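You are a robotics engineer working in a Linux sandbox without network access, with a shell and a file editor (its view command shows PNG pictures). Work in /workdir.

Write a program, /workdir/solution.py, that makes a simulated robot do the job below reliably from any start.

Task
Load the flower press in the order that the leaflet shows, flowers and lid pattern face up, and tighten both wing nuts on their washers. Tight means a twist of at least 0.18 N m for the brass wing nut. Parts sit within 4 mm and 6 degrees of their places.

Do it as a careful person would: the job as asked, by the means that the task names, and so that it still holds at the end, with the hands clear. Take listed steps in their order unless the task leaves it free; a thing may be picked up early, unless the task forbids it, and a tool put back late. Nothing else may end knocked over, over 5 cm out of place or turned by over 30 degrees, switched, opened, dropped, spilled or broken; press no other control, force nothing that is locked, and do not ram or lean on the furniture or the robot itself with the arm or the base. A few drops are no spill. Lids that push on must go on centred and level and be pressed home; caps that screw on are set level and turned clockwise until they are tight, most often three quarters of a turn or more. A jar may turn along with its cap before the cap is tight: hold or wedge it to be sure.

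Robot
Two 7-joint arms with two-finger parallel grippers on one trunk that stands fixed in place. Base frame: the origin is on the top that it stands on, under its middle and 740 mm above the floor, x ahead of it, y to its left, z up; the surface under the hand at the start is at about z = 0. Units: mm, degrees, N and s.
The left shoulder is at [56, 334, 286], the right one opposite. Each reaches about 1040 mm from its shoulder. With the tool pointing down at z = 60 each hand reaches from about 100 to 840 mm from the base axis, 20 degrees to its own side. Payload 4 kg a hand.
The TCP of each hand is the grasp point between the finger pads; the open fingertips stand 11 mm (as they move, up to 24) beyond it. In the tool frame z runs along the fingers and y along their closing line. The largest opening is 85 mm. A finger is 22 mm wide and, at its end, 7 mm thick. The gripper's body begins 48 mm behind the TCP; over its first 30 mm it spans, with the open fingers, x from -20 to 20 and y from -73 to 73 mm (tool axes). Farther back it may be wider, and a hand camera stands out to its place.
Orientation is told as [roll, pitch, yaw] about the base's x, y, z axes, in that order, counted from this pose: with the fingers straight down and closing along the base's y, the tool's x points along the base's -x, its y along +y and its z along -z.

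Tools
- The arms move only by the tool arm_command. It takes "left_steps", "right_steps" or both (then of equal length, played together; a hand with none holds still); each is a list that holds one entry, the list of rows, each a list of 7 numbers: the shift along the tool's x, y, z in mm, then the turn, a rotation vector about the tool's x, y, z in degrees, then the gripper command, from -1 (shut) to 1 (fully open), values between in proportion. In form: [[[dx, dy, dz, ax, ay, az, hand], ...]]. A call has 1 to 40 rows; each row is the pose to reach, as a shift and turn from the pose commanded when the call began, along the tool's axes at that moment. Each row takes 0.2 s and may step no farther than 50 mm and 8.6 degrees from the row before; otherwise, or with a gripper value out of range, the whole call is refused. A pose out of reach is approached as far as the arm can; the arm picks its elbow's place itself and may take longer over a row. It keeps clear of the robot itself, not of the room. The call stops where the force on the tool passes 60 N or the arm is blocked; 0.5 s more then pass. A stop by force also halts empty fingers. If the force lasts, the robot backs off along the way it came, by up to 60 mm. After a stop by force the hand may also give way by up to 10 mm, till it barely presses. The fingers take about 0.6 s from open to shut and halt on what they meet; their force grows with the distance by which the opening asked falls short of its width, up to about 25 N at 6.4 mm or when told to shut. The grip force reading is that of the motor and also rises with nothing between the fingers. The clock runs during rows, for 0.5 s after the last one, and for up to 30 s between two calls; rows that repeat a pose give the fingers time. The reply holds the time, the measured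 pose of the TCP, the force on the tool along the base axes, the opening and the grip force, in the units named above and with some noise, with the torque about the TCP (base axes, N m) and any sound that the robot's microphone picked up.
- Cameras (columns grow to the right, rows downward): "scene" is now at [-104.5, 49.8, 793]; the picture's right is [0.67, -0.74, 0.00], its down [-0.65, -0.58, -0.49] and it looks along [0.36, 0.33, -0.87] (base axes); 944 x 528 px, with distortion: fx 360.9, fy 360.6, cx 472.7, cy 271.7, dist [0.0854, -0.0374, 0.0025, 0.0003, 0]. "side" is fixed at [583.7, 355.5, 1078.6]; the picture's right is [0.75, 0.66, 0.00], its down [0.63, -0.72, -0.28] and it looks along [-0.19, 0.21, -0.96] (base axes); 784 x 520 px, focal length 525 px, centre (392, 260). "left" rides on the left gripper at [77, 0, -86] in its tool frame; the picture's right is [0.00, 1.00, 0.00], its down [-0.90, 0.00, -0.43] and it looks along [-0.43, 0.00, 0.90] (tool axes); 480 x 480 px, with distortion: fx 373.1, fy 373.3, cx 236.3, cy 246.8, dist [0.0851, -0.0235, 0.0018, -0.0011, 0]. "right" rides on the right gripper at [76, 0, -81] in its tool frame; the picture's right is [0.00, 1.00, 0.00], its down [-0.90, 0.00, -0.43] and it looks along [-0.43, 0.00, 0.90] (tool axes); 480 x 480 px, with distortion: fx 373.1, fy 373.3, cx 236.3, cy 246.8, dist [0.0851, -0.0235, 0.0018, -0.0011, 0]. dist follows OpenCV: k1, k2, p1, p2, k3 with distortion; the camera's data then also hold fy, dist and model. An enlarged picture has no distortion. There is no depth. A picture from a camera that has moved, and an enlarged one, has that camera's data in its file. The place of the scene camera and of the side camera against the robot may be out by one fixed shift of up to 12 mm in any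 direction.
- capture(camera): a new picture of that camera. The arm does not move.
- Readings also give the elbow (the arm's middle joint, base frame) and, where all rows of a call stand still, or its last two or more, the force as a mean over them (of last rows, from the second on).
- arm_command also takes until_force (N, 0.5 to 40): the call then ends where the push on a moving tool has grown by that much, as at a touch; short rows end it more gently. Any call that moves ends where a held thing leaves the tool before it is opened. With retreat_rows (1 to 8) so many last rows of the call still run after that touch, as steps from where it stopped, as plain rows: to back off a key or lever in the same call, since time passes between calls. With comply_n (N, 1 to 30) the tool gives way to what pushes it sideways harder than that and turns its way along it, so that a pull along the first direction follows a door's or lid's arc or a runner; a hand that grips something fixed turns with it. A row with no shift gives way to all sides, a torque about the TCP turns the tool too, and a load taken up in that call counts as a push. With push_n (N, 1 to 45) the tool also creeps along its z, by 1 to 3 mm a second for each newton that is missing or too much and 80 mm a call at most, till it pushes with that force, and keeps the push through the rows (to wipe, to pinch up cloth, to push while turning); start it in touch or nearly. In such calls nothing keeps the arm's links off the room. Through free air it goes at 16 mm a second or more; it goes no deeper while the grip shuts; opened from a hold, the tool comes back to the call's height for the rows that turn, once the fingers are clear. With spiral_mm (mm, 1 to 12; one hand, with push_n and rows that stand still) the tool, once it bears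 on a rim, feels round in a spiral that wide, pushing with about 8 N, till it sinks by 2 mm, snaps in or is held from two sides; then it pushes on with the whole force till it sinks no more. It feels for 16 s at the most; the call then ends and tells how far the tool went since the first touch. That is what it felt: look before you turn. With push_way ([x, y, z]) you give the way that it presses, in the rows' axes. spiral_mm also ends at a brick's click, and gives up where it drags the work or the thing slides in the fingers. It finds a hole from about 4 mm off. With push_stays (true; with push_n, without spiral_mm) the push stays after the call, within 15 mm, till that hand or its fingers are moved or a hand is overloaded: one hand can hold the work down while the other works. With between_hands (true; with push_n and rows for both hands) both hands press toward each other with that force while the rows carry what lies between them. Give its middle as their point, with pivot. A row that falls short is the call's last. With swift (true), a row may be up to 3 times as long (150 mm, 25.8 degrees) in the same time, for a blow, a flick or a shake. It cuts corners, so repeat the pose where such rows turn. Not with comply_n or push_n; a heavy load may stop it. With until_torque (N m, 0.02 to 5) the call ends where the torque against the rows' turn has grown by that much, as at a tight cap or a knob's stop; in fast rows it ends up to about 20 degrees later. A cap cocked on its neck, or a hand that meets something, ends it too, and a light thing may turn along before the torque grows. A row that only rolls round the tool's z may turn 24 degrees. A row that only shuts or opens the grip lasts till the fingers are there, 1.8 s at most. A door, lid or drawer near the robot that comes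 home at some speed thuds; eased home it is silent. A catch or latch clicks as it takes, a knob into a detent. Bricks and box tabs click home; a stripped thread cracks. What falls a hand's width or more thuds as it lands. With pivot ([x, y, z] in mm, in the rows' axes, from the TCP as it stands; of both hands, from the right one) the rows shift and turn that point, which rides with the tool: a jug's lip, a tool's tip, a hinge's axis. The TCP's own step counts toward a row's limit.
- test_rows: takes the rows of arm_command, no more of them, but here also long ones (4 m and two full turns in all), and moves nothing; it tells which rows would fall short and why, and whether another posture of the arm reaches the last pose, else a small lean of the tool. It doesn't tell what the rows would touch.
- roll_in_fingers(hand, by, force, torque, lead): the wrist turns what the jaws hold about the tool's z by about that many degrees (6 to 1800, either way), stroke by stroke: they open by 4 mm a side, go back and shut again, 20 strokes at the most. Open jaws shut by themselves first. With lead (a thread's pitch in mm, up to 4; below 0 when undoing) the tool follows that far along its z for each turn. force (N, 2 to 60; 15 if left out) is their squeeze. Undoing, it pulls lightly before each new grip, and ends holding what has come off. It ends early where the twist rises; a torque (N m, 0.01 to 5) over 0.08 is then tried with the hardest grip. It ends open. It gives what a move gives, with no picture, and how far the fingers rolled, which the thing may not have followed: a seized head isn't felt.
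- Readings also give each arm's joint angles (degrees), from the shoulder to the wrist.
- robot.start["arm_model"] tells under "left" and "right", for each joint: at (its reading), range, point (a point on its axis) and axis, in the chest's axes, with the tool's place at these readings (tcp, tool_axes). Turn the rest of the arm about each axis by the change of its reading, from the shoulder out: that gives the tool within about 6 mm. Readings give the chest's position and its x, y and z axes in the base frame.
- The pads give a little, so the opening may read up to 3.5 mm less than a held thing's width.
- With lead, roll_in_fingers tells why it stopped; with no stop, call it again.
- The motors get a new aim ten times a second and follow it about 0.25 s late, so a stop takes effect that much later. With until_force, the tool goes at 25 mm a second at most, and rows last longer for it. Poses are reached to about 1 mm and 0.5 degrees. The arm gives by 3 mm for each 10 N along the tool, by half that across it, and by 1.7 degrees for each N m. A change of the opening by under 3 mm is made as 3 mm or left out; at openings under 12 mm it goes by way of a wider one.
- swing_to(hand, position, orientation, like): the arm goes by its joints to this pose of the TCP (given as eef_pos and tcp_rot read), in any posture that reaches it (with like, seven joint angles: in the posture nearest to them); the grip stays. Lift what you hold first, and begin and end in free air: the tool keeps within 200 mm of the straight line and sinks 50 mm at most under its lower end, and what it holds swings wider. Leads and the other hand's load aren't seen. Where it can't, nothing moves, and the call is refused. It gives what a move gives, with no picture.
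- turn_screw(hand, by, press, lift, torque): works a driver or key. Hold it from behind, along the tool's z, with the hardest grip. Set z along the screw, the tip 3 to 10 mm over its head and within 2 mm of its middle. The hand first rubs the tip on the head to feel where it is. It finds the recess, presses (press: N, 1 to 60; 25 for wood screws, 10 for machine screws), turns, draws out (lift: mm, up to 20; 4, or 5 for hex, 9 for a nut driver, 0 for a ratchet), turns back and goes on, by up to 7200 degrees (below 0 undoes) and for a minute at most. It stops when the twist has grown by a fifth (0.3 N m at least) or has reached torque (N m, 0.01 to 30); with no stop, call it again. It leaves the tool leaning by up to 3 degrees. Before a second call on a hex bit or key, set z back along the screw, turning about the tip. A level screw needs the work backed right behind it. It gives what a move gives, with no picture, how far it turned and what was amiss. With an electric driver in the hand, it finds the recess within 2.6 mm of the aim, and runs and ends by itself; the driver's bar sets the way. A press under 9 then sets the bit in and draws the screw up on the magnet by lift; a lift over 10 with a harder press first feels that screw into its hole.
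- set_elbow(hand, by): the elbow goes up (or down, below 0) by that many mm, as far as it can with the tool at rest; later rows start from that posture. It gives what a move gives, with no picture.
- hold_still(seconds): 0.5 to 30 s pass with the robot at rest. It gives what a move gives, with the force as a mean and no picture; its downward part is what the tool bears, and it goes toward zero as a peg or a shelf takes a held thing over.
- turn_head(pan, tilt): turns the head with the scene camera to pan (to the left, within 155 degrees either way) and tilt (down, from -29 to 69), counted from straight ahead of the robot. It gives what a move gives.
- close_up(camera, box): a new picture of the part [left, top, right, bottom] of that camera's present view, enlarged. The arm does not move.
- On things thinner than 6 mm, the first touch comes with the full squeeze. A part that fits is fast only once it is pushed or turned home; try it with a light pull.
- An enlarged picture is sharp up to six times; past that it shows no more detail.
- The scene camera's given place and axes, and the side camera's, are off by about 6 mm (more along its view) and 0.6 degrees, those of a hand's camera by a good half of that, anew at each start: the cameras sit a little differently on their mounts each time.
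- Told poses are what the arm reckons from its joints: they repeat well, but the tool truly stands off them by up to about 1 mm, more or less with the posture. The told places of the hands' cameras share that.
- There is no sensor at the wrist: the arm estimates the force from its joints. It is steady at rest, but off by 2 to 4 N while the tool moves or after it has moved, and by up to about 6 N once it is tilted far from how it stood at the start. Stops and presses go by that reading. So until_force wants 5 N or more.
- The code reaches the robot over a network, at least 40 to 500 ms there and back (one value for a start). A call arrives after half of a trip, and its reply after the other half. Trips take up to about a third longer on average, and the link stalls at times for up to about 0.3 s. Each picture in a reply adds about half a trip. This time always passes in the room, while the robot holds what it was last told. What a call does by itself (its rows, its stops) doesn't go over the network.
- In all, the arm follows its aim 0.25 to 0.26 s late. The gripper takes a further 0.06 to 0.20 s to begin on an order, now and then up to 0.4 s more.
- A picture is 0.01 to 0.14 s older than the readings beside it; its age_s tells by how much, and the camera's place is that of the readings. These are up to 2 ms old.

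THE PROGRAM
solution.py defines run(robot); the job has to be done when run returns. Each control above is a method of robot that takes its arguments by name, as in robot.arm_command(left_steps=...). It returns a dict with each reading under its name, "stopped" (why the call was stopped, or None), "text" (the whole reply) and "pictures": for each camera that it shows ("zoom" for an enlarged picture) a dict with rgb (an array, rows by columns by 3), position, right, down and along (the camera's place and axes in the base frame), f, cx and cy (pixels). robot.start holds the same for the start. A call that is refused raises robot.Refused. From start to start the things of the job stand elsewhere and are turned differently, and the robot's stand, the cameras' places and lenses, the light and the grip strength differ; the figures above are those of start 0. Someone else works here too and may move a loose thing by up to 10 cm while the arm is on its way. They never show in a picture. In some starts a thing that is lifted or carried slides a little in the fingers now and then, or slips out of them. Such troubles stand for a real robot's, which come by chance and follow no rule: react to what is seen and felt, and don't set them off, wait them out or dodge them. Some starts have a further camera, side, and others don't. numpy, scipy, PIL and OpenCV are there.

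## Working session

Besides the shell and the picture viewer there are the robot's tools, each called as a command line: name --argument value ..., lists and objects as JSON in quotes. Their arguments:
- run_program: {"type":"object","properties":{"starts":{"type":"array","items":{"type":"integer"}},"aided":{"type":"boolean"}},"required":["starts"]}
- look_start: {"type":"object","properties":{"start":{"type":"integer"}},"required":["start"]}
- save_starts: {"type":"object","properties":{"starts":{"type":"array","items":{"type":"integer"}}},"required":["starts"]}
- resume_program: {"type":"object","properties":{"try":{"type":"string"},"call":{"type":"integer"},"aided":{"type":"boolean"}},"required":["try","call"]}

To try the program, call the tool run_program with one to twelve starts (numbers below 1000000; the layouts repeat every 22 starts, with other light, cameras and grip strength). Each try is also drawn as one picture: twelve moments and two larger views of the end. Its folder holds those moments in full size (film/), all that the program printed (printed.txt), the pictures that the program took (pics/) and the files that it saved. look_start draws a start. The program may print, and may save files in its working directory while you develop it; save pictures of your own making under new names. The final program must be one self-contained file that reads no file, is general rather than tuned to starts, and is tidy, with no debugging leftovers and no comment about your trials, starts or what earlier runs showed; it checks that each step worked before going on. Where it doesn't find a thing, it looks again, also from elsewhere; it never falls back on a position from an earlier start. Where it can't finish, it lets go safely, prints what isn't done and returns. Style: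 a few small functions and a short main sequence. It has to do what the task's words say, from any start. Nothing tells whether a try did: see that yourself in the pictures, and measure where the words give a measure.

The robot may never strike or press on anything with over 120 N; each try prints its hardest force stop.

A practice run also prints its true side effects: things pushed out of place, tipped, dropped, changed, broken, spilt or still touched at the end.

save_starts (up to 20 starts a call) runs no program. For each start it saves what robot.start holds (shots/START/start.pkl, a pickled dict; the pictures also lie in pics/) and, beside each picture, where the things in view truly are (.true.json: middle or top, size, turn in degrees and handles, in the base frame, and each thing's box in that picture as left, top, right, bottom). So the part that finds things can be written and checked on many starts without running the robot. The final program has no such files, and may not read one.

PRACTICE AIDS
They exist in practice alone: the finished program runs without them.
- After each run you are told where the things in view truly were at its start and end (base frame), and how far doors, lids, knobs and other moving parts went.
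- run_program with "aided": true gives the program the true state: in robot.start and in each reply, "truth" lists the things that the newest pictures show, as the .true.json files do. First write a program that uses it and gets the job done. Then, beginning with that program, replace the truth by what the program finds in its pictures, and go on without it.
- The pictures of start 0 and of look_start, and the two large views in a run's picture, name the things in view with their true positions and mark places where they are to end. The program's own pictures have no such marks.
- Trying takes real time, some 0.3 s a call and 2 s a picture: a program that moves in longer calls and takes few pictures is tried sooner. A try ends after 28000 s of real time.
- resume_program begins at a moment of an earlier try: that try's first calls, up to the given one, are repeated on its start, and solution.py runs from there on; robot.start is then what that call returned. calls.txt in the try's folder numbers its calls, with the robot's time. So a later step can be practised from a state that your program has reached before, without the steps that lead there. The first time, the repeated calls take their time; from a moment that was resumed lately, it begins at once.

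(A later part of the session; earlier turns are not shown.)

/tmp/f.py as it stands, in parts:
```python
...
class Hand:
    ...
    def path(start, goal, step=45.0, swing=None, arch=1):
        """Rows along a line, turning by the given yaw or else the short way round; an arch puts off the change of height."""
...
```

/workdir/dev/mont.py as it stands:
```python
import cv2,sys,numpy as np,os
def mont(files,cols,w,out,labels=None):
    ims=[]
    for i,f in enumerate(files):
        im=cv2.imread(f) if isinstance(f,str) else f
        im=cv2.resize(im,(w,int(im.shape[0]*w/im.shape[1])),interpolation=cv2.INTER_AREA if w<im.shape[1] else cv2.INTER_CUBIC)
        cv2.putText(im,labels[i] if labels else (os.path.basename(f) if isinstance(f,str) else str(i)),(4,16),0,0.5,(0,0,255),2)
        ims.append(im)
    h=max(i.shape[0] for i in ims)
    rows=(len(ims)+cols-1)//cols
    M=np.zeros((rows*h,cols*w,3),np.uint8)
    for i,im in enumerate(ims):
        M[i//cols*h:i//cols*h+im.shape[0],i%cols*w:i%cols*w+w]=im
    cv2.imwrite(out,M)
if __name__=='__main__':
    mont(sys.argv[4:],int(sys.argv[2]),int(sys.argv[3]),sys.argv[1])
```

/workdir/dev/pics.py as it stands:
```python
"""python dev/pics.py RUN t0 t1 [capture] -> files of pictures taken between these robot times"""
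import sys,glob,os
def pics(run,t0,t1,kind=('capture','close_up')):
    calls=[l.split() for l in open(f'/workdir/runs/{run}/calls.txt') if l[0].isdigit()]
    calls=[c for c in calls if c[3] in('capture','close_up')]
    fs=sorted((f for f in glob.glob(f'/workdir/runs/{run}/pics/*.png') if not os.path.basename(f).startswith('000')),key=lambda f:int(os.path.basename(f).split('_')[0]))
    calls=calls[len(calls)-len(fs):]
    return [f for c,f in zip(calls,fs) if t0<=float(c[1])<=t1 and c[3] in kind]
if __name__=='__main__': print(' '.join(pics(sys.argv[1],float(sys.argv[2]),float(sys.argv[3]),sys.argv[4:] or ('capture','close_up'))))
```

run_program --starts '[84,85,86,87,88,89,90,95,101,104,119,169]'

```text
start 84: the program ran to its end; ended at 1079 s after 527 calls; force stops 0; side effects: none; picture: runs/063_start84/film.png
truly, at the start (base frame, mm): flower press base middle [420.0, 508.0, 33.0], turned 180.0 degrees; corrugated card layer middle [633.0, 672.0, 14.0], turned -175.0 degrees; blue daisy blotter middle [215.0, 493.0, 14.0], turned 179.0 degrees; corrugated card layer middle [216.0, 576.0, 14.0], turned 179.0 degrees; cream fern blotter middle [639.0, 590.0, 14.0], turned -175.0 degrees; corrugated card layer middle [646.0, 507.0, 14.0], turned -175.0 degrees; pink viola blotter middle [218.0, 659.0, 14.0], turned 179.0 degrees; corrugated card layer middle [213.0, 410.0, 14.0], turned 179.0 degrees; wooden press lid middle [653.0, 424.0, 17.0], turned -175.0 degrees; steel washer middle [454.0, 379.0, 16.0], turned 178.0 degrees; steel washer middle [404.0, 381.0, 16.0], turned 178.0 degrees; brass wing nut middle [473.0, 447.0, 6.0], turned 149.0 degrees; brass wing nut middle [471.0, 595.0, 6.0], turned -68.0 degrees;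 flower press leaflet middle [457.0, 209.0, 133.0], turned 173.0 degrees; hardware block middle [429.0, 380.0, 8.0], turned 178.0 degrees; white tray middle [580.0, -35.0, 12.0], turned 0.0 degrees
truly, at the end (base frame, mm): flower press base middle [592.0, 558.0, 39.0], turned 140.0 degrees; corrugated card layer middle [717.0, 659.0, 14.0], turned 168.0 degrees; blue daisy blotter middle [215.0, 493.0, 14.0], turned 179.0 degrees; corrugated card layer middle [216.0, 576.0, 14.0], turned 179.0 degrees; cream fern blotter middle [694.0, 577.0, 23.0], turned 162.0 degrees; corrugated card layer middle [654.0, 474.0, 29.0], turned -145.0 degrees; pink viola blotter middle [218.0, 659.0, 14.0], turned 179.0 degrees; corrugated card layer middle [213.0, 410.0, 14.0], turned 179.0 degrees; wooden press lid middle [660.0, 442.0, 17.0], turned 157.0 degrees; steel washer middle [454.0, 379.0, 16.0], turned 178.0 degrees; steel washer middle [404.0, 381.0, 16.0], turned 178.0 degrees; brass wing nut middle [473.0, 447.0, 6.0], turned 149.0 degrees; brass wing nut middle [631.0, 639.0, 6.0], turned -160.0 degrees; ribbed drying rack middle [692.0, 536.0, 6.0], turned 167.0 degrees; flower press leaflet middle [457.0, 209.0, 133.0], turned 173.0 degrees; hardware block middle [429.0, 380.0, 8.0], turned 178.0 degrees
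Trying again: the part has slipped out of the fingers.
Trying again: the arm does not get there.
Trying again: the press is not where it was.
Trying again: the press is not where it was.
Trying again: the press is not where it was.
Trying again: the press is not where it was.
Trying again: the press is not where it was.
Trying again: the press is not where it was.
Trying again: the press is not where it was.
Not done: load layer 1 (card); load layer 2 (daisy); load layer 3 (card); load layer 4 (fern); load layer 5 (card); load layer 6 (viola); load layer 7 (card); load layer 8 (lid); fit the first washer; fit the second washer; set on the first wing nut; tighten the first wing nut; set on the second wing nut; tighten the second wing nut

start 85: the program ran to its end; ended at 1493 s after 822 calls; force stops 0; side effects: none; picture: runs/063_start85/film.png
truly, at the start (base frame, mm): flower press base middle [422.0, 491.0, 33.0], turned 167.0 degrees; corrugated card layer middle [642.0, 655.0, 14.0], turned 177.0 degrees; blue daisy blotter middle [199.0, 494.0, 14.0], turned -172.0 degrees; corrugated card layer middle [187.0, 576.0, 14.0], turned -172.0 degrees; cream fern blotter middle [637.0, 572.0, 14.0], turned 177.0 degrees; corrugated card layer middle [633.0, 489.0, 14.0], turned 177.0 degrees; pink viola blotter middle [176.0, 659.0, 14.0], turned -172.0 degrees; corrugated card layer middle [210.0, 412.0, 14.0], turned -172.0 degrees; wooden press lid middle [628.0, 406.0, 17.0], turned 177.0 degrees; steel washer middle [445.0, 402.0, 16.0], turned -180.0 degrees; steel washer middle [395.0, 402.0, 16.0], turned -180.0 degrees; brass wing nut middle [371.0, 636.0, 6.0], turned 81.0 degrees; brass wing nut middle [416.0, 571.0,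 6.0], turned 5.0 degrees; flower press leaflet middle [400.0, 217.0, 133.0], turned 173.0 degrees; hardware block middle [420.0, 402.0, 8.0], turned -180.0 degrees; white tray middle [580.0, -35.0, 12.0], turned 0.0 degrees
truly, at the end (base frame, mm): flower press base middle [422.0, 490.0, 33.0], turned 166.0 degrees; corrugated card layer middle [423.0, 490.0, 25.0], turned 166.0 degrees; blue daisy blotter middle [422.0, 489.0, 22.0], turned 166.0 degrees; corrugated card layer middle [422.0, 490.0, 33.0], turned 166.0 degrees; cream fern blotter middle [422.0, 490.0, 29.0], turned -14.0 degrees; corrugated card layer middle [422.0, 490.0, 18.0], turned 166.0 degrees; pink viola blotter middle [422.0, 489.0, 37.0], turned 166.0 degrees; corrugated card layer middle [423.0, 489.0, 41.0], turned 166.0 degrees; wooden press lid middle [423.0, 489.0, 48.0], turned -14.0 degrees; steel washer middle [492.0, 472.0, 54.0], turned 179.0 degrees; steel washer middle [351.0, 508.0, 54.0], turned 178.0 degrees; brass wing nut middle [351.0, 507.0, 64.0], turned -149.0 degrees; brass wing nut middle [493.0, 472.0, 64.0], turned -144.0 degrees; hardware block middle [420.0, 402.0, 8.0], turned -180.0 degrees; flower press leaflet middle [400.0, 217.0, 133.0], turned 173.0 degrees; ribbed drying rack middle [635.0, 531.0, 6.0], turned 177.0 degrees
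truly, parts that move: pink mailer left inner wall turns from 90 (shut) to 0 (open) degrees: 0 at the start, 0 to 0 on the way, 0 at the end; pink mailer left wall top turns from 90 (shut) to 0 (open) degrees: 0 at the start, 0 to 0 on the way, 0 at the end
Trying again: the part sits badly in the fingers.
A wing nut is tight at 0.38 N m.
A wing nut is tight at 0.39 N m.
The press is loaded and both wing nuts are tight.

start 86: the program ran to its end; ended at 1027 s after 791 calls; force stops 0; side effects: none; picture: runs/063_start86/film.png
truly, at the start (base frame, mm): flower press base middle [431.0, 541.0, 33.0], turned -60.0 degrees; corrugated card layer middle [654.0, 613.0, 14.0], turned 175.0 degrees; blue daisy blotter middle [203.0, 479.0, 14.0], turned -177.0 degrees; corrugated card layer middle [199.0, 562.0, 14.0], turned -177.0 degrees; cream fern blotter middle [648.0, 530.0, 14.0], turned 175.0 degrees; corrugated card layer middle [641.0, 447.0, 14.0], turned 175.0 degrees; pink viola blotter middle [195.0, 645.0, 14.0], turned -177.0 degrees; corrugated card layer middle [206.0, 396.0, 14.0], turned -177.0 degrees; wooden press lid middle [634.0, 365.0, 17.0], turned 175.0 degrees; steel washer middle [441.0, 381.0, 16.0], turned -179.0 degrees; steel washer middle [391.0, 380.0, 16.0], turned -179.0 degrees; brass wing nut middle [402.0, 673.0, 6.0], turned -141.0 degrees; brass wing nut middle [531.0, 617.0, 6.0], turned -96.0 degrees; flower press leaflet middle [541.0, 215.0, 133.0], turned -180.0 degrees; white tray middle [580.0, -35.0, 12.0], turned 0.0 degrees; pressing block middle [290.0, -200.0, 18.0], turned 20.0 degrees
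truly, at the end (base frame, mm): flower press base middle [432.0, 543.0, 33.0], turned -64.0 degrees; corrugated card layer middle [431.0, 543.0, 25.0], turned -64.0 degrees; blue daisy blotter middle [432.0, 543.0, 22.0], turned -64.0 degrees; corrugated card layer middle [431.0, 543.0, 41.0], turned 116.0 degrees; cream fern blotter middle [431.0, 543.0, 29.0], turned -64.0 degrees; corrugated card layer middle [432.0, 544.0, 18.0], turned -64.0 degrees; pink viola blotter middle [432.0, 543.0, 37.0], turned 116.0 degrees; corrugated card layer middle [432.0, 543.0, 33.0], turned -64.0 degrees; wooden press lid middle [432.0, 544.0, 48.0], turned -64.0 degrees; steel washer middle [464.0, 477.0, 54.0], turned 178.0 degrees; steel washer middle [399.0, 608.0, 54.0], turned 178.0 degrees; brass wing nut middle [464.0, 478.0, 64.0], turned -157.0 degrees; brass wing nut middle [399.0, 609.0, 64.0], turned -167.0 degrees; hardware block middle [416.0, 380.0, 8.0], turned -179.0 degrees; ribbed drying rack middle [201.0, 521.0, 6.0], turned -177.0 degrees; flower press leaflet middle [541.0, 215.0, 133.0], turned -180.0 degrees
truly, parts that move: pink mailer left inner wall turns from 90 (shut) to 0 (open) degrees: 0 at the start, 0 to 0 on the way, 0 at the end; pink mailer left wall top turns from 90 (shut) to 0 (open) degrees: 0 at the start, 0 to 0 on the way, 0 at the end
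A wing nut is tight at 0.36 N m.
A wing nut is tight at 0.43 N m.
The press is loaded and both wing nuts are tight.

start 87: the program ran to its end; ended at 1229 s after 815 calls; force stops 0; side effects: none; picture: runs/063_start87/film.png
truly, at the start (base frame, mm): flower press base middle [417.0, 620.0, 33.0], turned 15.0 degrees; corrugated card layer middle [635.0, 677.0, 14.0], turned 179.0 degrees; blue daisy blotter middle [196.0, 493.0, 14.0], turned -178.0 degrees; corrugated card layer middle [192.0, 576.0, 14.0], turned -178.0 degrees; cream fern blotter middle [634.0, 594.0, 14.0], turned 179.0 degrees; corrugated card layer middle [634.0, 511.0, 14.0], turned 179.0 degrees; pink viola blotter middle [189.0, 659.0, 14.0], turned -178.0 degrees; corrugated card layer middle [199.0, 410.0, 14.0], turned -178.0 degrees; wooden press lid middle [633.0, 428.0, 17.0], turned 179.0 degrees; steel washer middle [439.0, 389.0, 16.0], turned 174.0 degrees; steel washer middle [390.0, 394.0, 16.0], turned 174.0 degrees; brass wing nut middle [492.0, 515.0, 6.0], turned -116.0 degrees; brass wing nut middle [341.0, 541.0, 6.0], turned -160.0 degrees; flower press leaflet middle [456.0, 219.0, 133.0], turned 173.0 degrees; ribbed drying rack middle [634.0, 552.0, 6.0], turned 179.0 degrees; pressing block middle [290.0, -200.0, 18.0], turned 20.0 degrees
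truly, at the end (base frame, mm): flower press base middle [415.0, 619.0, 33.0], turned 12.0 degrees; corrugated card layer middle [415.0, 618.0, 25.0], turned -168.0 degrees; blue daisy blotter middle [416.0, 618.0, 22.0], turned -168.0 degrees; corrugated card layer middle [416.0, 618.0, 33.0], turned -168.0 degrees; cream fern blotter middle [416.0, 619.0, 29.0], turned -168.0 degrees; corrugated card layer middle [415.0, 619.0, 18.0], turned -169.0 degrees; pink viola blotter middle [415.0, 619.0, 37.0], turned 12.0 degrees; corrugated card layer middle [416.0, 619.0, 41.0], turned -168.0 degrees; wooden press lid middle [415.0, 619.0, 48.0], turned -168.0 degrees; steel washer middle [487.0, 633.0, 54.0], turned 176.0 degrees; steel washer middle [344.0, 603.0, 54.0], turned 171.0 degrees; brass wing nut middle [487.0, 634.0, 64.0], turned -155.0 degrees; brass wing nut middle [344.0, 604.0, 64.0], turned -161.0 degrees; flower press leaflet middle [456.0, 219.0, 133.0], turned 173.0 degrees; hardware block middle [414.0, 392.0, 8.0], turned 174.0 degrees; ribbed drying rack middle [634.0, 552.0, 6.0], turned 179.0 degrees
truly, parts that move: pink mailer left inner wall turns from 90 (shut) to 0 (open) degrees: 0 at the start, 0 to 0 on the way, 0 at the end; pink mailer left wall top turns from 90 (shut) to 0 (open) degrees: 0 at the start, 0 to 0 on the way, 0 at the end
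A wing nut is tight at 0.44 N m.
A wing nut is tight at 0.40 N m.
The press is loaded and both wing nuts are tight.

start 88: the program ran to its end; ended at 1387 s after 914 calls; force stops 0; side effects: none; picture: runs/063_start88/film.png
truly, at the start (base frame, mm): flower press base middle [422.0, 599.0, 33.0], turned 111.0 degrees; corrugated card layer middle [643.0, 649.0, 14.0], turned -176.0 degrees; blue daisy blotter middle [179.0, 503.0, 14.0], turned 175.0 degrees; corrugated card layer middle [185.0, 586.0, 14.0], turned 175.0 degrees; cream fern blotter middle [648.0, 566.0, 14.0], turned -176.0 degrees; corrugated card layer middle [653.0, 483.0, 14.0], turned -176.0 degrees; pink viola blotter middle [192.0, 669.0, 14.0], turned 175.0 degrees; corrugated card layer middle [172.0, 421.0, 14.0], turned 175.0 degrees; wooden press lid middle [658.0, 400.0, 17.0], turned -176.0 degrees; steel washer middle [457.0, 402.0, 16.0], turned 170.0 degrees; steel washer middle [408.0, 411.0, 16.0], turned 170.0 degrees; brass wing nut middle [350.0, 379.0, 6.0], turned -67.0 degrees; brass wing nut middle [342.0, 650.0, 6.0], turned 93.0 degrees; flower press leaflet middle [451.0, 209.0, 133.0], turned 173.0 degrees; ribbed drying rack middle [182.0, 545.0, 6.0], turned 175.0 degrees; white tray middle [580.0, -35.0, 12.0], turned 0.0 degrees
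truly, at the end (base frame, mm): flower press base middle [419.0, 600.0, 33.0], turned 108.0 degrees; corrugated card layer middle [419.0, 600.0, 25.0], turned -71.0 degrees; blue daisy blotter middle [419.0, 600.0, 22.0], turned -71.0 degrees; corrugated card layer middle [418.0, 600.0, 41.0], turned -72.0 degrees; cream fern blotter middle [419.0, 599.0, 29.0], turned -71.0 degrees; corrugated card layer middle [419.0, 600.0, 18.0], turned 108.0 degrees; pink viola blotter middle [419.0, 599.0, 37.0], turned -72.0 degrees; corrugated card layer middle [419.0, 600.0, 33.0], turned -71.0 degrees; wooden press lid middle [419.0, 599.0, 48.0], turned 108.0 degrees; steel washer middle [397.0, 668.0, 54.0], turned 153.0 degrees; steel washer middle [442.0, 531.0, 54.0], turned 167.0 degrees; brass wing nut middle [397.0, 669.0, 64.0], turned -175.0 degrees; brass wing nut middle [442.0, 530.0, 64.0], turned -158.0 degrees; flower press leaflet middle [451.0, 209.0, 133.0], turned 173.0 degrees; hardware block middle [433.0, 410.0, 8.0], turned 168.0 degrees; ribbed drying rack middle [182.0, 545.0, 6.0], turned 175.0 degrees
truly, parts that move: pink mailer left inner wall turns from 90 (shut) to 0 (open) degrees: 0 at the start, 0 to 0 on the way, 0 at the end
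A wing nut is tight at 0.38 N m.
A wing nut is tight at 0.38 N m.
The press is loaded and both wing nuts are tight.

start 89: the program ran to its end; ended at 1175 s after 789 calls; force stops 0; side effects: none; picture: runs/063_start89/film.png
truly, at the start (base frame, mm): flower press base middle [450.0, 607.0, 33.0], turned -128.0 degrees; corrugated card layer middle [638.0, 655.0, 14.0], turned -177.0 degrees; blue daisy blotter middle [216.0, 499.0, 14.0], turned 178.0 degrees; corrugated card layer middle [219.0, 582.0, 14.0], turned 178.0 degrees; cream fern blotter middle [641.0, 572.0, 14.0], turned -177.0 degrees; corrugated card layer middle [645.0, 489.0, 14.0], turned -177.0 degrees; pink viola blotter middle [221.0, 665.0, 14.0], turned 178.0 degrees; corrugated card layer middle [213.0, 416.0, 14.0], turned 178.0 degrees; wooden press lid middle [649.0, 406.0, 17.0], turned -177.0 degrees; steel washer middle [456.0, 409.0, 16.0], turned -174.0 degrees; steel washer middle [406.0, 404.0, 16.0], turned -174.0 degrees; brass wing nut middle [341.0, 537.0, 6.0], turned -7.0 degrees; brass wing nut middle [408.0, 474.0, 6.0], turned 55.0 degrees; flower press leaflet middle [447.0, 243.0, 133.0], turned -177.0 degrees; ribbed drying rack middle [643.0, 531.0, 6.0], turned -177.0 degrees; white tray middle [580.0, -35.0, 12.0], turned 0.0 degrees
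truly, at the end (base frame, mm): flower press base middle [437.0, 625.0, 33.0], turned -149.0 degrees; corrugated card layer middle [436.0, 626.0, 25.0], turned -149.0 degrees; blue daisy blotter middle [437.0, 625.0, 22.0], turned -150.0 degrees; corrugated card layer middle [436.0, 625.0, 33.0], turned 31.0 degrees; cream fern blotter middle [436.0, 625.0, 29.0], turned -149.0 degrees; corrugated card layer middle [437.0, 625.0, 18.0], turned -149.0 degrees; pink viola blotter middle [437.0, 625.0, 37.0], turned 31.0 degrees; corrugated card layer middle [437.0, 625.0, 41.0], turned -149.0 degrees; wooden press lid middle [437.0, 625.0, 48.0], turned -149.0 degrees; steel washer middle [499.0, 663.0, 54.0], turned 166.0 degrees; steel washer middle [375.0, 587.0, 54.0], turned 166.0 degrees; brass wing nut middle [375.0, 587.0, 64.0], turned -158.0 degrees; brass wing nut middle [500.0, 663.0, 64.0], turned -171.0 degrees; flower press leaflet middle [447.0, 243.0, 133.0], turned -177.0 degrees; ribbed drying rack middle [217.0, 541.0, 6.0], turned 178.0 degrees; hardware block middle [431.0, 406.0, 8.0], turned -174.0 degrees
truly, parts that move: pink mailer left inner wall turns from 90 (shut) to 0 (open) degrees: 0 at the start, 0 to 0 on the way, 0 at the end
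A wing nut is tight at 0.39 N m.
A wing nut is tight at 0.36 N m.
The press is loaded and both wing nuts are tight.

start 90: the program ran to its end; ended at 1114 s after 841 calls; force stops 0; side effects: none; picture: runs/063_start90/film.png
truly, at the start (base frame, mm): flower press base middle [419.0, 581.0, 33.0], turned -179.0 degrees; corrugated card layer middle [651.0, 648.0, 14.0], turned -177.0 degrees; blue daisy blotter middle [169.0, 498.0, 14.0], turned 179.0 degrees; corrugated card layer middle [170.0, 581.0, 14.0], turned 179.0 degrees; cream fern blotter middle [655.0, 565.0, 14.0], turned -177.0 degrees; corrugated card layer middle [660.0, 482.0, 14.0], turned -177.0 degrees; pink viola blotter middle [172.0, 664.0, 14.0], turned 179.0 degrees; corrugated card layer middle [168.0, 415.0, 14.0], turned 179.0 degrees; wooden press lid middle [664.0, 399.0, 17.0], turned -177.0 degrees; steel washer middle [452.0, 388.0, 16.0], turned 179.0 degrees; steel washer middle [402.0, 388.0, 16.0], turned 179.0 degrees; brass wing nut middle [443.0, 655.0, 6.0], turned 61.0 degrees; brass wing nut middle [377.0, 474.0, 6.0], turned -173.0 degrees; flower press leaflet middle [523.0, 221.0, 133.0], turned -176.0 degrees; white tray middle [580.0, -35.0, 12.0], turned 0.0 degrees; pink mailer left front ear middle [-117.0, 654.0, 2.0], turned to -0.0 degrees (shut 90.0, open 0.0)
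truly, at the end (base frame, mm): flower press base middle [419.0, 579.0, 33.0], turned -180.0 degrees; corrugated card layer middle [418.0, 579.0, 25.0], turned -179.0 degrees; blue daisy blotter middle [418.0, 579.0, 22.0], turned 180.0 degrees; corrugated card layer middle [419.0, 578.0, 33.0], turned -180.0 degrees; cream fern blotter middle [419.0, 579.0, 29.0], turned -180.0 degrees; corrugated card layer middle [419.0, 579.0, 18.0], turned 1.0 degrees; pink viola blotter middle [420.0, 579.0, 37.0], turned -180.0 degrees; corrugated card layer middle [418.0, 578.0, 41.0], turned -180.0 degrees; wooden press lid middle [418.0, 579.0, 48.0], turned -180.0 degrees; steel washer middle [492.0, 579.0, 54.0], turned -165.0 degrees; steel washer middle [346.0, 577.0, 54.0], turned 178.0 degrees; brass wing nut middle [346.0, 578.0, 64.0], turned 38.0 degrees; brass wing nut middle [492.0, 579.0, 64.0], turned -158.0 degrees; flower press leaflet middle [523.0, 221.0, 133.0], turned -176.0 degrees; hardware block middle [427.0, 388.0, 8.0], turned 179.0 degrees; white tray middle [580.0, -35.0, 12.0], turned 0.0 degrees
truly, parts that move: pink mailer left front ear turns from 90 (shut) to 0 (open) degrees: -0 at the start, -0 to -0 on the way, -0 at the end; pink mailer left inner wall turns from 90 (shut) to 0 (open) degrees: 0 at the start, 0 to 0 on the way, 0 at the end
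Trying again: the part has slipped out of the fingers.
A wing nut is tight at 0.38 N m.
A wing nut is tight at 0.35 N m.
The press is loaded and both wing nuts are tight.

start 95: the program ran to its end; ended at 1031 s after 805 calls; force stops 0; side effects: none; picture: runs/063_start95/film.png
truly, at the start (base frame, mm): flower press base middle [422.0, 592.0, 33.0], turned 125.0 degrees; corrugated card layer middle [643.0, 671.0, 14.0], turned 179.0 degrees; blue daisy blotter middle [164.0, 508.0, 14.0], turned 173.0 degrees; corrugated card layer middle [173.0, 591.0, 14.0], turned 173.0 degrees; cream fern blotter middle [642.0, 588.0, 14.0], turned 179.0 degrees; corrugated card layer middle [642.0, 505.0, 14.0], turned 179.0 degrees; pink viola blotter middle [183.0, 673.0, 14.0], turned 173.0 degrees; corrugated card layer middle [154.0, 426.0, 14.0], turned 173.0 degrees; wooden press lid middle [641.0, 422.0, 17.0], turned 179.0 degrees; steel washer middle [445.0, 402.0, 16.0], turned -180.0 degrees; steel washer middle [395.0, 402.0, 16.0], turned -180.0 degrees; brass wing nut middle [402.0, 453.0, 6.0], turned 165.0 degrees; brass wing nut middle [427.0, 713.0, 6.0], turned -13.0 degrees; flower press leaflet middle [404.0, 219.0, 133.0], turned 168.0 degrees; pink mailer left front ear middle [-117.0, 654.0, 2.0], turned to -0.0 degrees (shut 90.0, open 0.0); pink mailer left inner wall middle [-33.0, 570.0, 2.0], turned to 0.0 degrees (shut 90.0, open 0.0)
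truly, at the end (base frame, mm): flower press base middle [372.0, 620.0, 33.0], turned 141.0 degrees; corrugated card layer middle [372.0, 619.0, 25.0], turned -39.0 degrees; blue daisy blotter middle [372.0, 620.0, 22.0], turned -39.0 degrees; corrugated card layer middle [372.0, 619.0, 33.0], turned -39.0 degrees; cream fern blotter middle [372.0, 620.0, 29.0], turned 141.0 degrees; corrugated card layer middle [371.0, 620.0, 18.0], turned 142.0 degrees; pink viola blotter middle [372.0, 620.0, 37.0], turned 141.0 degrees; corrugated card layer middle [372.0, 621.0, 41.0], turned -38.0 degrees; wooden press lid middle [371.0, 620.0, 48.0], turned -39.0 degrees; steel washer middle [429.0, 575.0, 54.0], turned -170.0 degrees; steel washer middle [315.0, 665.0, 54.0], turned -153.0 degrees; brass wing nut middle [315.0, 665.0, 64.0], turned -141.0 degrees; brass wing nut middle [429.0, 574.0, 64.0], turned -105.0 degrees; ribbed drying rack middle [169.0, 549.0, 6.0], turned 173.0 degrees; flower press leaflet middle [404.0, 219.0, 133.0], turned 168.0 degrees; hardware block middle [420.0, 402.0, 8.0], turned -180.0 degrees
truly, parts that move: pink mailer left front ear turns from 90 (shut) to 0 (open) degrees: -0 at the start, -0 to -0 on the way, -0 at the end; pink mailer left inner wall turns from 90 (shut) to 0 (open) degrees: 0 at the start, 0 to 0 on the way, 0 at the end; pink mailer left wall top turns from 90 (shut) to 0 (open) degrees: 0 at the start, 0 to 0 on the way, 0 at the end
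Trying again: the press is not where it was.
A wing nut is tight at 0.24 N m.
A wing nut is tight at 0.37 N m.
The press is loaded and both wing nuts are tight.

start 101: the program ran to its end; ended at 1425 s after 849 calls; force stops 0; side effects: none; picture: runs/063_start101/film.png
truly, at the start (base frame, mm): flower press base middle [403.0, 606.0, 33.0], turned 44.0 degrees; corrugated card layer middle [632.0, 664.0, 14.0], turned -174.0 degrees; blue daisy blotter middle [173.0, 513.0, 14.0], turned -177.0 degrees; corrugated card layer middle [168.0, 595.0, 14.0], turned -177.0 degrees; cream fern blotter middle [641.0, 582.0, 14.0], turned -174.0 degrees; corrugated card layer middle [649.0, 499.0, 14.0], turned -174.0 degrees; pink viola blotter middle [163.0, 678.0, 14.0], turned -177.0 degrees; corrugated card layer middle [178.0, 430.0, 14.0], turned -177.0 degrees; wooden press lid middle [657.0, 416.0, 17.0], turned -174.0 degrees; steel washer middle [466.0, 397.0, 16.0], turned -176.0 degrees; steel washer middle [416.0, 394.0, 16.0], turned -176.0 degrees; brass wing nut middle [475.0, 491.0, 6.0], turned -55.0 degrees; brass wing nut middle [517.0, 559.0, 6.0], turned 90.0 degrees; flower press leaflet middle [401.0, 232.0, 133.0], turned -178.0 degrees; white tray middle [580.0, -35.0, 12.0], turned 0.0 degrees; pink mailer left front ear middle [-117.0, 654.0, 2.0], turned to -0.0 degrees (shut 90.0, open 0.0)
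truly, at the end (base frame, mm): flower press base middle [402.0, 607.0, 33.0], turned 42.0 degrees; corrugated card layer middle [401.0, 608.0, 25.0], turned -138.0 degrees; blue daisy blotter middle [402.0, 607.0, 22.0], turned -139.0 degrees; corrugated card layer middle [402.0, 608.0, 33.0], turned -138.0 degrees; cream fern blotter middle [401.0, 608.0, 29.0], turned -138.0 degrees; corrugated card layer middle [403.0, 607.0, 18.0], turned -138.0 degrees; pink viola blotter middle [401.0, 607.0, 37.0], turned 42.0 degrees; corrugated card layer middle [401.0, 607.0, 41.0], turned -139.0 degrees; wooden press lid middle [402.0, 607.0, 48.0], turned -139.0 degrees; steel washer middle [456.0, 655.0, 54.0], turned -179.0 degrees; steel washer middle [347.0, 558.0, 54.0], turned -178.0 degrees; brass wing nut middle [456.0, 656.0, 64.0], turned -127.0 degrees; brass wing nut middle [348.0, 559.0, 64.0], turned -125.0 degrees; flower press leaflet middle [401.0, 232.0, 133.0], turned -178.0 degrees; hardware block middle [441.0, 395.0, 8.0], turned -176.0 degrees; ribbed drying rack middle [644.0, 541.0, 6.0], turned -174.0 degrees
truly, parts that move: pink mailer left front ear turns from 90 (shut) to 0 (open) degrees: -0 at the start, -0 to -0 on the way, -0 at the end; pink mailer left inner wall turns from 90 (shut) to 0 (open) degrees: 0 at the start, 0 to 0 on the way, 0 at the end; pink mailer left wall top turns from 90 (shut) to 0 (open) degrees: 0 at the start, 0 to 0 on the way, 0 at the end
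Trying again: the part has slipped out of the fingers.
Trying again: the part has slipped out of the fingers.
A wing nut is tight at 0.35 N m.
A wing nut is tight at 0.37 N m.
The press is loaded and both wing nuts are tight.

start 104: the program ran to its end; ended at 1110 s after 840 calls; force stops 0; side effects: none; picture: runs/063_start104/film.png
truly, at the start (base frame, mm): flower press base middle [569.0, -561.0, 33.0], turned 79.0 degrees; corrugated card layer middle [711.0, -767.0, 14.0], turned 91.0 degrees; blue daisy blotter middle [538.0, -336.0, 14.0], turned 81.0 degrees; corrugated card layer middle [620.0, -350.0, 14.0], turned 81.0 degrees; cream fern blotter middle [628.0, -769.0, 14.0], turned 91.0 degrees; corrugated card layer middle [545.0, -772.0, 14.0], turned 91.0 degrees; pink viola blotter middle [702.0, -363.0, 14.0], turned 81.0 degrees; corrugated card layer middle [456.0, -323.0, 14.0], turned 81.0 degrees; wooden press lid middle [462.0, -774.0, 17.0], turned 91.0 degrees; steel washer middle [441.0, -573.0, 16.0], turned 88.0 degrees; steel washer middle [443.0, -523.0, 16.0], turned 88.0 degrees; brass wing nut middle [670.0, -513.0, 6.0], turned 55.0 degrees; brass wing nut middle [498.0, -651.0, 6.0], turned 90.0 degrees; flower press leaflet middle [276.0, -592.0, 133.0], turned 84.0 degrees; pink mailer left lid wing middle [452.0, -26.0, 2.0], turned to 0.0 degrees (shut 90.0, open 0.0); mailer leaflet middle [218.0, 77.0, 133.0], turned 90.0 degrees
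truly, at the end (base frame, mm): flower press base middle [569.0, -562.0, 33.0], turned 79.0 degrees; corrugated card layer middle [569.0, -560.0, 41.0], turned 80.0 degrees; blue daisy blotter middle [569.0, -561.0, 22.0], turned 79.0 degrees; corrugated card layer middle [569.0, -562.0, 18.0], turned 79.0 degrees; cream fern blotter middle [569.0, -560.0, 29.0], turned -101.0 degrees; corrugated card layer middle [569.0, -561.0, 25.0], turned 80.0 degrees; pink viola blotter middle [569.0, -561.0, 37.0], turned 79.0 degrees; corrugated card layer middle [570.0, -561.0, 33.0], turned 79.0 degrees; wooden press lid middle [569.0, -561.0, 48.0], turned -101.0 degrees; steel washer middle [583.0, -490.0, 54.0], turned 86.0 degrees; steel washer middle [556.0, -633.0, 54.0], turned 89.0 degrees; brass wing nut middle [583.0, -490.0, 64.0], turned 114.0 degrees; brass wing nut middle [555.0, -633.0, 64.0], turned 105.0 degrees; pink mailer left lid wing middle [452.0, -26.0, 2.0], turned to 0.0 degrees (shut 90.0, open 0.0); hardware block middle [442.0, -548.0, 8.0], turned 88.0 degrees; mailer leaflet middle [218.0, 77.0, 133.0], turned 90.0 degrees
truly, parts that move: pink mailer left lid wing turns from 90 (shut) to 0 (open) degrees: 0 at the start, 0 to 0 on the way, 0 at the end; pink mailer tuck flap turns from 90 (shut) to 0 (open) degrees: -0 at the start, -0 to -0 on the way, -0 at the end
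A wing nut is tight at 0.37 N m.
A wing nut is tight at 0.36 N m.
The press is loaded and both wing nuts are tight.

start 119: the program ran to its end; ended at 1263 s after 880 calls; force stops 0; side effects: none; picture: runs/063_start119/film.png
truly, at the start (base frame, mm): flower press base middle [585.0, -569.0, 33.0], turned 52.0 degrees; corrugated card layer middle [709.0, -804.0, 14.0], turned 92.0 degrees; blue daisy blotter middle [536.0, -344.0, 14.0], turned 89.0 degrees; corrugated card layer middle [619.0, -345.0, 14.0], turned 89.0 degrees; cream fern blotter middle [626.0, -807.0, 14.0], turned 92.0 degrees; corrugated card layer middle [543.0, -810.0, 14.0], turned 92.0 degrees; pink viola blotter middle [702.0, -346.0, 14.0], turned 89.0 degrees; corrugated card layer middle [453.0, -342.0, 14.0], turned 89.0 degrees; wooden press lid middle [460.0, -813.0, 17.0], turned 92.0 degrees; steel washer middle [452.0, -597.0, 16.0], turned 95.0 degrees; steel washer middle [447.0, -547.0, 16.0], turned 95.0 degrees; brass wing nut middle [456.0, -644.0, 17.0], turned 95.0 degrees; brass wing nut middle [762.0, -382.0, 6.0], turned 18.0 degrees; mailer leaflet middle [219.0, 74.0, 133.0], turned 90.0 degrees; pink mailer left lid wing middle [452.0, -26.0, 2.0], turned to 0.0 degrees (shut 90.0, open 0.0); pink mailer tuck flap middle [372.0, 80.0, 2.0], turned to -0.0 degrees (shut 90.0, open 0.0)
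truly, at the end (base frame, mm): flower press base middle [581.0, -566.0, 33.0], turned 47.0 degrees; corrugated card layer middle [581.0, -565.0, 18.0], turned -132.0 degrees; blue daisy blotter middle [581.0, -566.0, 22.0], turned 48.0 degrees; corrugated card layer middle [580.0, -567.0, 25.0], turned 48.0 degrees; cream fern blotter middle [581.0, -566.0, 29.0], turned 47.0 degrees; corrugated card layer middle [581.0, -566.0, 41.0], turned 47.0 degrees; pink viola blotter middle [581.0, -566.0, 37.0], turned 47.0 degrees; corrugated card layer middle [581.0, -566.0, 33.0], turned 48.0 degrees; wooden press lid middle [581.0, -567.0, 48.0], turned -132.0 degrees; steel washer middle [531.0, -619.0, 54.0], turned 89.0 degrees; steel washer middle [629.0, -511.0, 54.0], turned 90.0 degrees; brass wing nut middle [531.0, -619.0, 64.0], turned -75.0 degrees; brass wing nut middle [630.0, -512.0, 64.0], turned 123.0 degrees; hardware block middle [450.0, -572.0, 8.0], turned 95.0 degrees; mailer leaflet middle [219.0, 74.0, 133.0], turned 90.0 degrees; pink mailer left lid wing middle [452.0, -26.0, 2.0], turned to 0.0 degrees (shut 90.0, open 0.0)
truly, parts that move: pink mailer left lid wing turns from 90 (shut) to 0 (open) degrees: 0 at the start, 0 to 0 on the way, 0 at the end; pink mailer tuck flap turns from 90 (shut) to 0 (open) degrees: -0 at the start, -0 to -0 on the way, -0 at the end; pink mailer left inner wall turns from 90 (shut) to 0 (open) degrees: 0 at the start, 0 to 0 on the way, 0 at the end
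A wing nut is tight at 0.40 N m.
Trying again: the part has slipped out of the fingers.
A wing nut is tight at 0.36 N m.
The press is loaded and both wing nuts are tight.

start 169: the program ran to its end; ended at 1139 s after 792 calls; force stops 0; side effects: none; picture: runs/063_start169/film.png
truly, at the start (base frame, mm): flower press base middle [610.0, -615.0, 33.0], turned -3.0 degrees; corrugated card layer middle [708.0, -764.0, 14.0], turned 97.0 degrees; blue daisy blotter middle [538.0, -328.0, 14.0], turned 91.0 degrees; corrugated card layer middle [621.0, -327.0, 14.0], turned 91.0 degrees; cream fern blotter middle [626.0, -774.0, 14.0], turned 97.0 degrees; corrugated card layer middle [543.0, -783.0, 14.0], turned 97.0 degrees; pink viola blotter middle [704.0, -326.0, 14.0], turned 91.0 degrees; corrugated card layer middle [455.0, -329.0, 14.0], turned 91.0 degrees; wooden press lid middle [461.0, -793.0, 17.0], turned 97.0 degrees; steel washer middle [426.0, -588.0, 16.0], turned 69.0 degrees; steel washer middle [443.0, -541.0, 16.0], turned 69.0 degrees; brass wing nut middle [677.0, -532.0, 6.0], turned -134.0 degrees; brass wing nut middle [574.0, -520.0, 6.0], turned -143.0 degrees; pink mailer left lid wing middle [452.0, -26.0, 2.0], turned to 0.0 degrees (shut 90.0, open 0.0); mailer leaflet middle [218.0, 75.0, 133.0], turned 90.0 degrees; ribbed drying rack middle [579.0, -327.0, 6.0], turned 91.0 degrees
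truly, at the end (base frame, mm): flower press base middle [611.0, -602.0, 33.0], turned -12.0 degrees; corrugated card layer middle [610.0, -603.0, 18.0], turned 168.0 degrees; blue daisy blotter middle [611.0, -602.0, 22.0], turned -11.0 degrees; corrugated card layer middle [611.0, -602.0, 25.0], turned -11.0 degrees; cream fern blotter middle [611.0, -602.0, 29.0], turned 169.0 degrees; corrugated card layer middle [611.0, -602.0, 41.0], turned -11.0 degrees; pink viola blotter middle [611.0, -602.0, 37.0], turned -11.0 degrees; corrugated card layer middle [611.0, -602.0, 33.0], turned 169.0 degrees; wooden press lid middle [611.0, -602.0, 48.0], turned 169.0 degrees; steel washer middle [539.0, -587.0, 54.0], turned 59.0 degrees; steel washer middle [682.0, -617.0, 54.0], turned 58.0 degrees; brass wing nut middle [682.0, -617.0, 64.0], turned 56.0 degrees; brass wing nut middle [539.0, -587.0, 64.0], turned 97.0 degrees; pink mailer left lid wing middle [452.0, -26.0, 2.0], turned to 0.0 degrees (shut 90.0, open 0.0); mailer leaflet middle [218.0, 75.0, 133.0], turned 90.0 degrees; pink mailer tuck flap middle [372.0, 80.0, 2.0], turned to -0.0 degrees (shut 90.0, open 0.0)
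truly, parts that move: pink mailer left lid wing turns from 90 (shut) to 0 (open) degrees: 0 at the start, 0 to 0 on the way, 0 at the end; pink mailer tuck flap turns from 90 (shut) to 0 (open) degrees: -0 at the start, -0 to -0 on the way, -0 at the end; pink mailer left inner wall turns from 90 (shut) to 0 (open) degrees: 0 at the start, 0 to 0 on the way, 0 at the end
A wing nut is tight at 0.37 N m.
A wing nut is tight at 0.39 N m.
The press is loaded and both wing nuts are tight.
```

```bash
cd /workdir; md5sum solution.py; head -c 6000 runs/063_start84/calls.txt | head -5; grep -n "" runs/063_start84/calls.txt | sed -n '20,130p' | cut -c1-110
```

```text
2ba6b72d18bacfd0fbf02c6f86af90b5  solution.py
1 2.0 s arm_command
2 2.2 s capture
3 7.6 s arm_command
4 7.8 s capture
5 18.0 s arm_command
20:20 28.4 s close_up
21:21 32.1 s arm_command
22:22 34.0 s set_elbow
23:23 34.2 s capture
24:24 34.5 s close_up
25:25 34.9 s close_up
26:26 38.3 s arm_command
27:27 38.5 s capture
28:28 38.8 s close_up
29:29 39.1 s close_up
30:30 40.7 s arm_command
31:31 40.9 s capture
32:32 41.2 s close_up
33:33 41.5 s close_up
34:34 44.7 s arm_command
35:35 44.8 s capture
36:36 47.2 s arm_command
37:37 50.9 s arm_command
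38:38 51.1 s capture
39:39 59.2 s arm_command
40:40 59.3 s capture
41:41 64.0 s arm_command
42:42 66.0 s arm_command
43:43 67.8 s arm_command
44:44 69.3 s arm_command
45:45 69.5 s capture
46:46 72.5 s arm_command
47:47 73.6 s arm_command
48:48 74.7 s arm_command
49:49 76.3 s arm_command
50:50 76.5 s capture
51:51 76.8 s close_up
52:52 77.2 s close_up
53:53 78.6 s arm_command
54:54 80.9 s arm_command
55:55 81.1 s capture
56:56 87.7 s arm_command
57:57 87.8 s capture
58:58 102.6 s arm_command
59:59 102.8 s capture
60:60 120.1 s arm_command
61:61 120.3 s capture
62:62 141.2 s arm_command
63:63 141.4 s capture
64:64 143.0 s arm_command
65:65 151.5 s arm_command
66:66 153.8 s set_elbow
67:67 155.1 s arm_command
68:68 156.7 s arm_command
69:69 158.8 s arm_command
70:70 164.5 s arm_command
71:71 165.9 s arm_command
72:72 169.1 s arm_command
73:73 170.6 s arm_command
74:74 172.1 s arm_command
75:75 173.2 s arm_command
76:76 175.2 s arm_command
77:77 176.5 s arm_command
78:78 178.7 s arm_command
79:79 181.4 s arm_command
80:80 181.6 s capture
81:81 189.3 s arm_command
82:82 189.5 s capture
83:83 202.8 s arm_command
84:84 202.9 s capture
85:85 207.6 s arm_command
86:86 208.5 s arm_command
87:87 209.8 s arm_command
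88:88 210.7 s arm_command
89:89 213.3 s arm_command
90:90 213.4 s capture
91:91 221.5 s arm_command
92:92 221.7 s capture
93:93 240.3 s arm_command
94:94 242.3 s set_elbow
95:95 242.4 s capture
96:96 247.2 s arm_command
97:97 249.2 s arm_command
98:98 251.0 s arm_command
99:99 252.7 s arm_command
100:100 252.9 s capture
101:101 256.2 s arm_command
102:102 256.3 s capture
103:103 256.6 s close_up
104:104 256.9 s close_up
105:105 258.7 s arm_command
106:106 258.9 s capture
107:107 259.1 s close_up
108:108 259.4 s close_up
109:109 262.8 s arm_command
110:110 264.1 s arm_command
111:111 266.6 s arm_command
112:112 267.7 s arm_command
113:113 269.1 s arm_command
114:114 272.2 s arm_command
115:115 272.4 s capture
116:116 272.7 s close_up
117:117 272.9 s close_up
118:118 275.5 s arm_command
119:119 275.7 s capture
120:120 280.4 s arm_command
121:121 280.6 s capture
122:122 287.2 s arm_command
123:123 287.4 s capture
124:124 287.7 s close_up
125:125 288.0 s close_up
126:126 288.5 s close_up
127:127 288.8 s close_up
128:128 292.2 s arm_command
129:129 292.4 s capture
130:130 297.4 s arm_command
```

View /workdir/runs/063_start84/film.png

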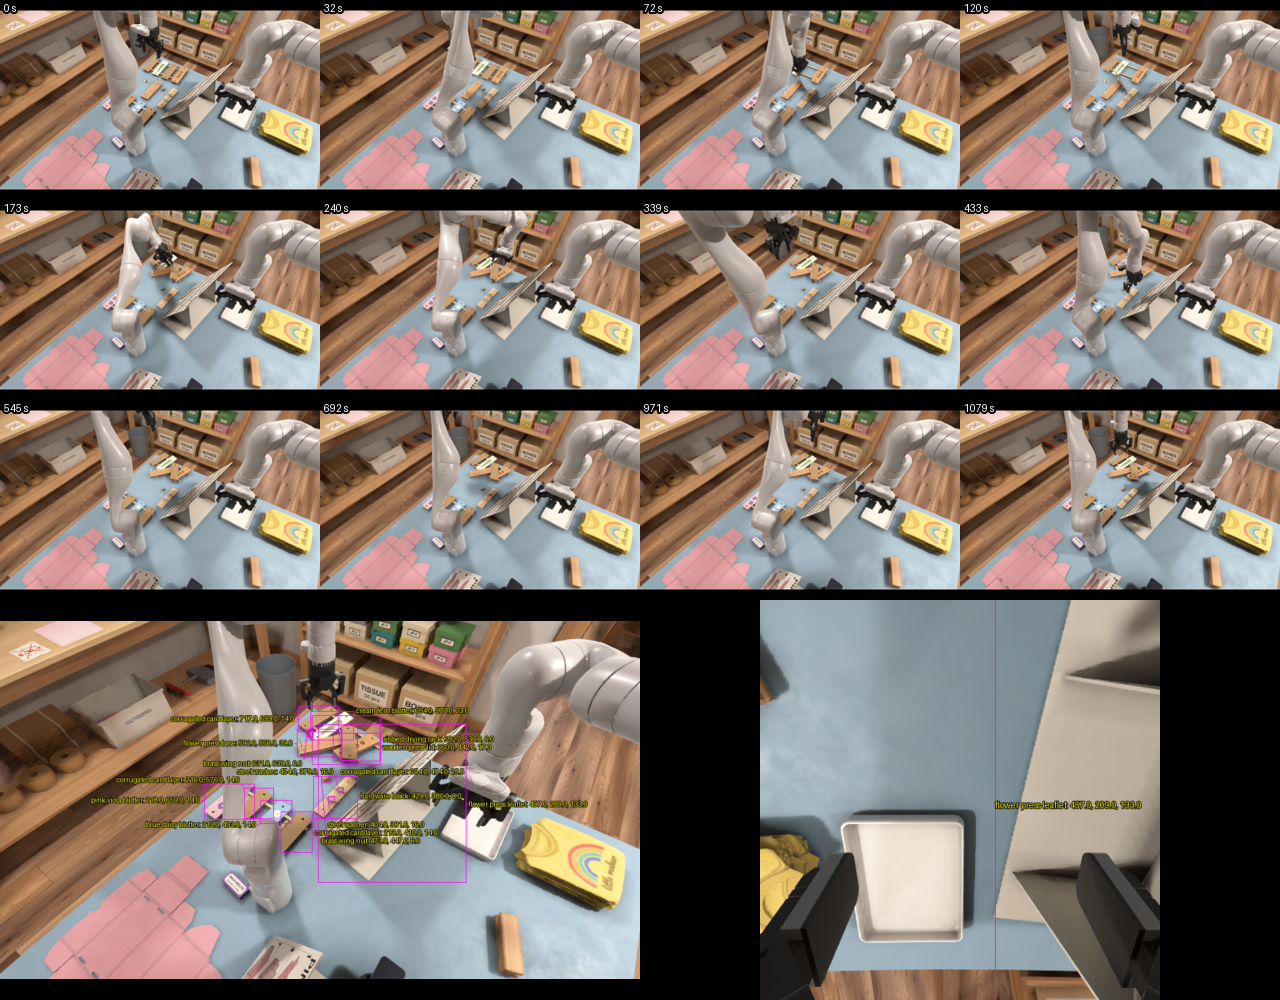

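```bash
cd /workdir; python - <<'EOF'
import sys; sys.path.insert(0,'/workdir/dev')
from pics import pics
from mont import mont
fs=pics('063_start84',69,215,('capture',))
print(fs)
mont(fs,4,400,'/workdir/view/a.png')
EOF
```

```text
['/workdir/runs/063_start84/pics/054_left.png', '/workdir/runs/063_start84/pics/060_left.png', '/workdir/runs/063_start84/pics/066_left.png', '/workdir/runs/063_start84/pics/069_left.png', '/workdir/runs/063_start84/pics/072_left.png', '/workdir/runs/063_start84/pics/075_left.png', '/workdir/runs/063_start84/pics/078_left.png', '/workdir/runs/063_start84/pics/098_left.png', '/workdir/runs/063_start84/pics/101_left.png', '/workdir/runs/063_start84/pics/104_left.png', '/workdir/runs/063_start84/pics/110_left.png']
```

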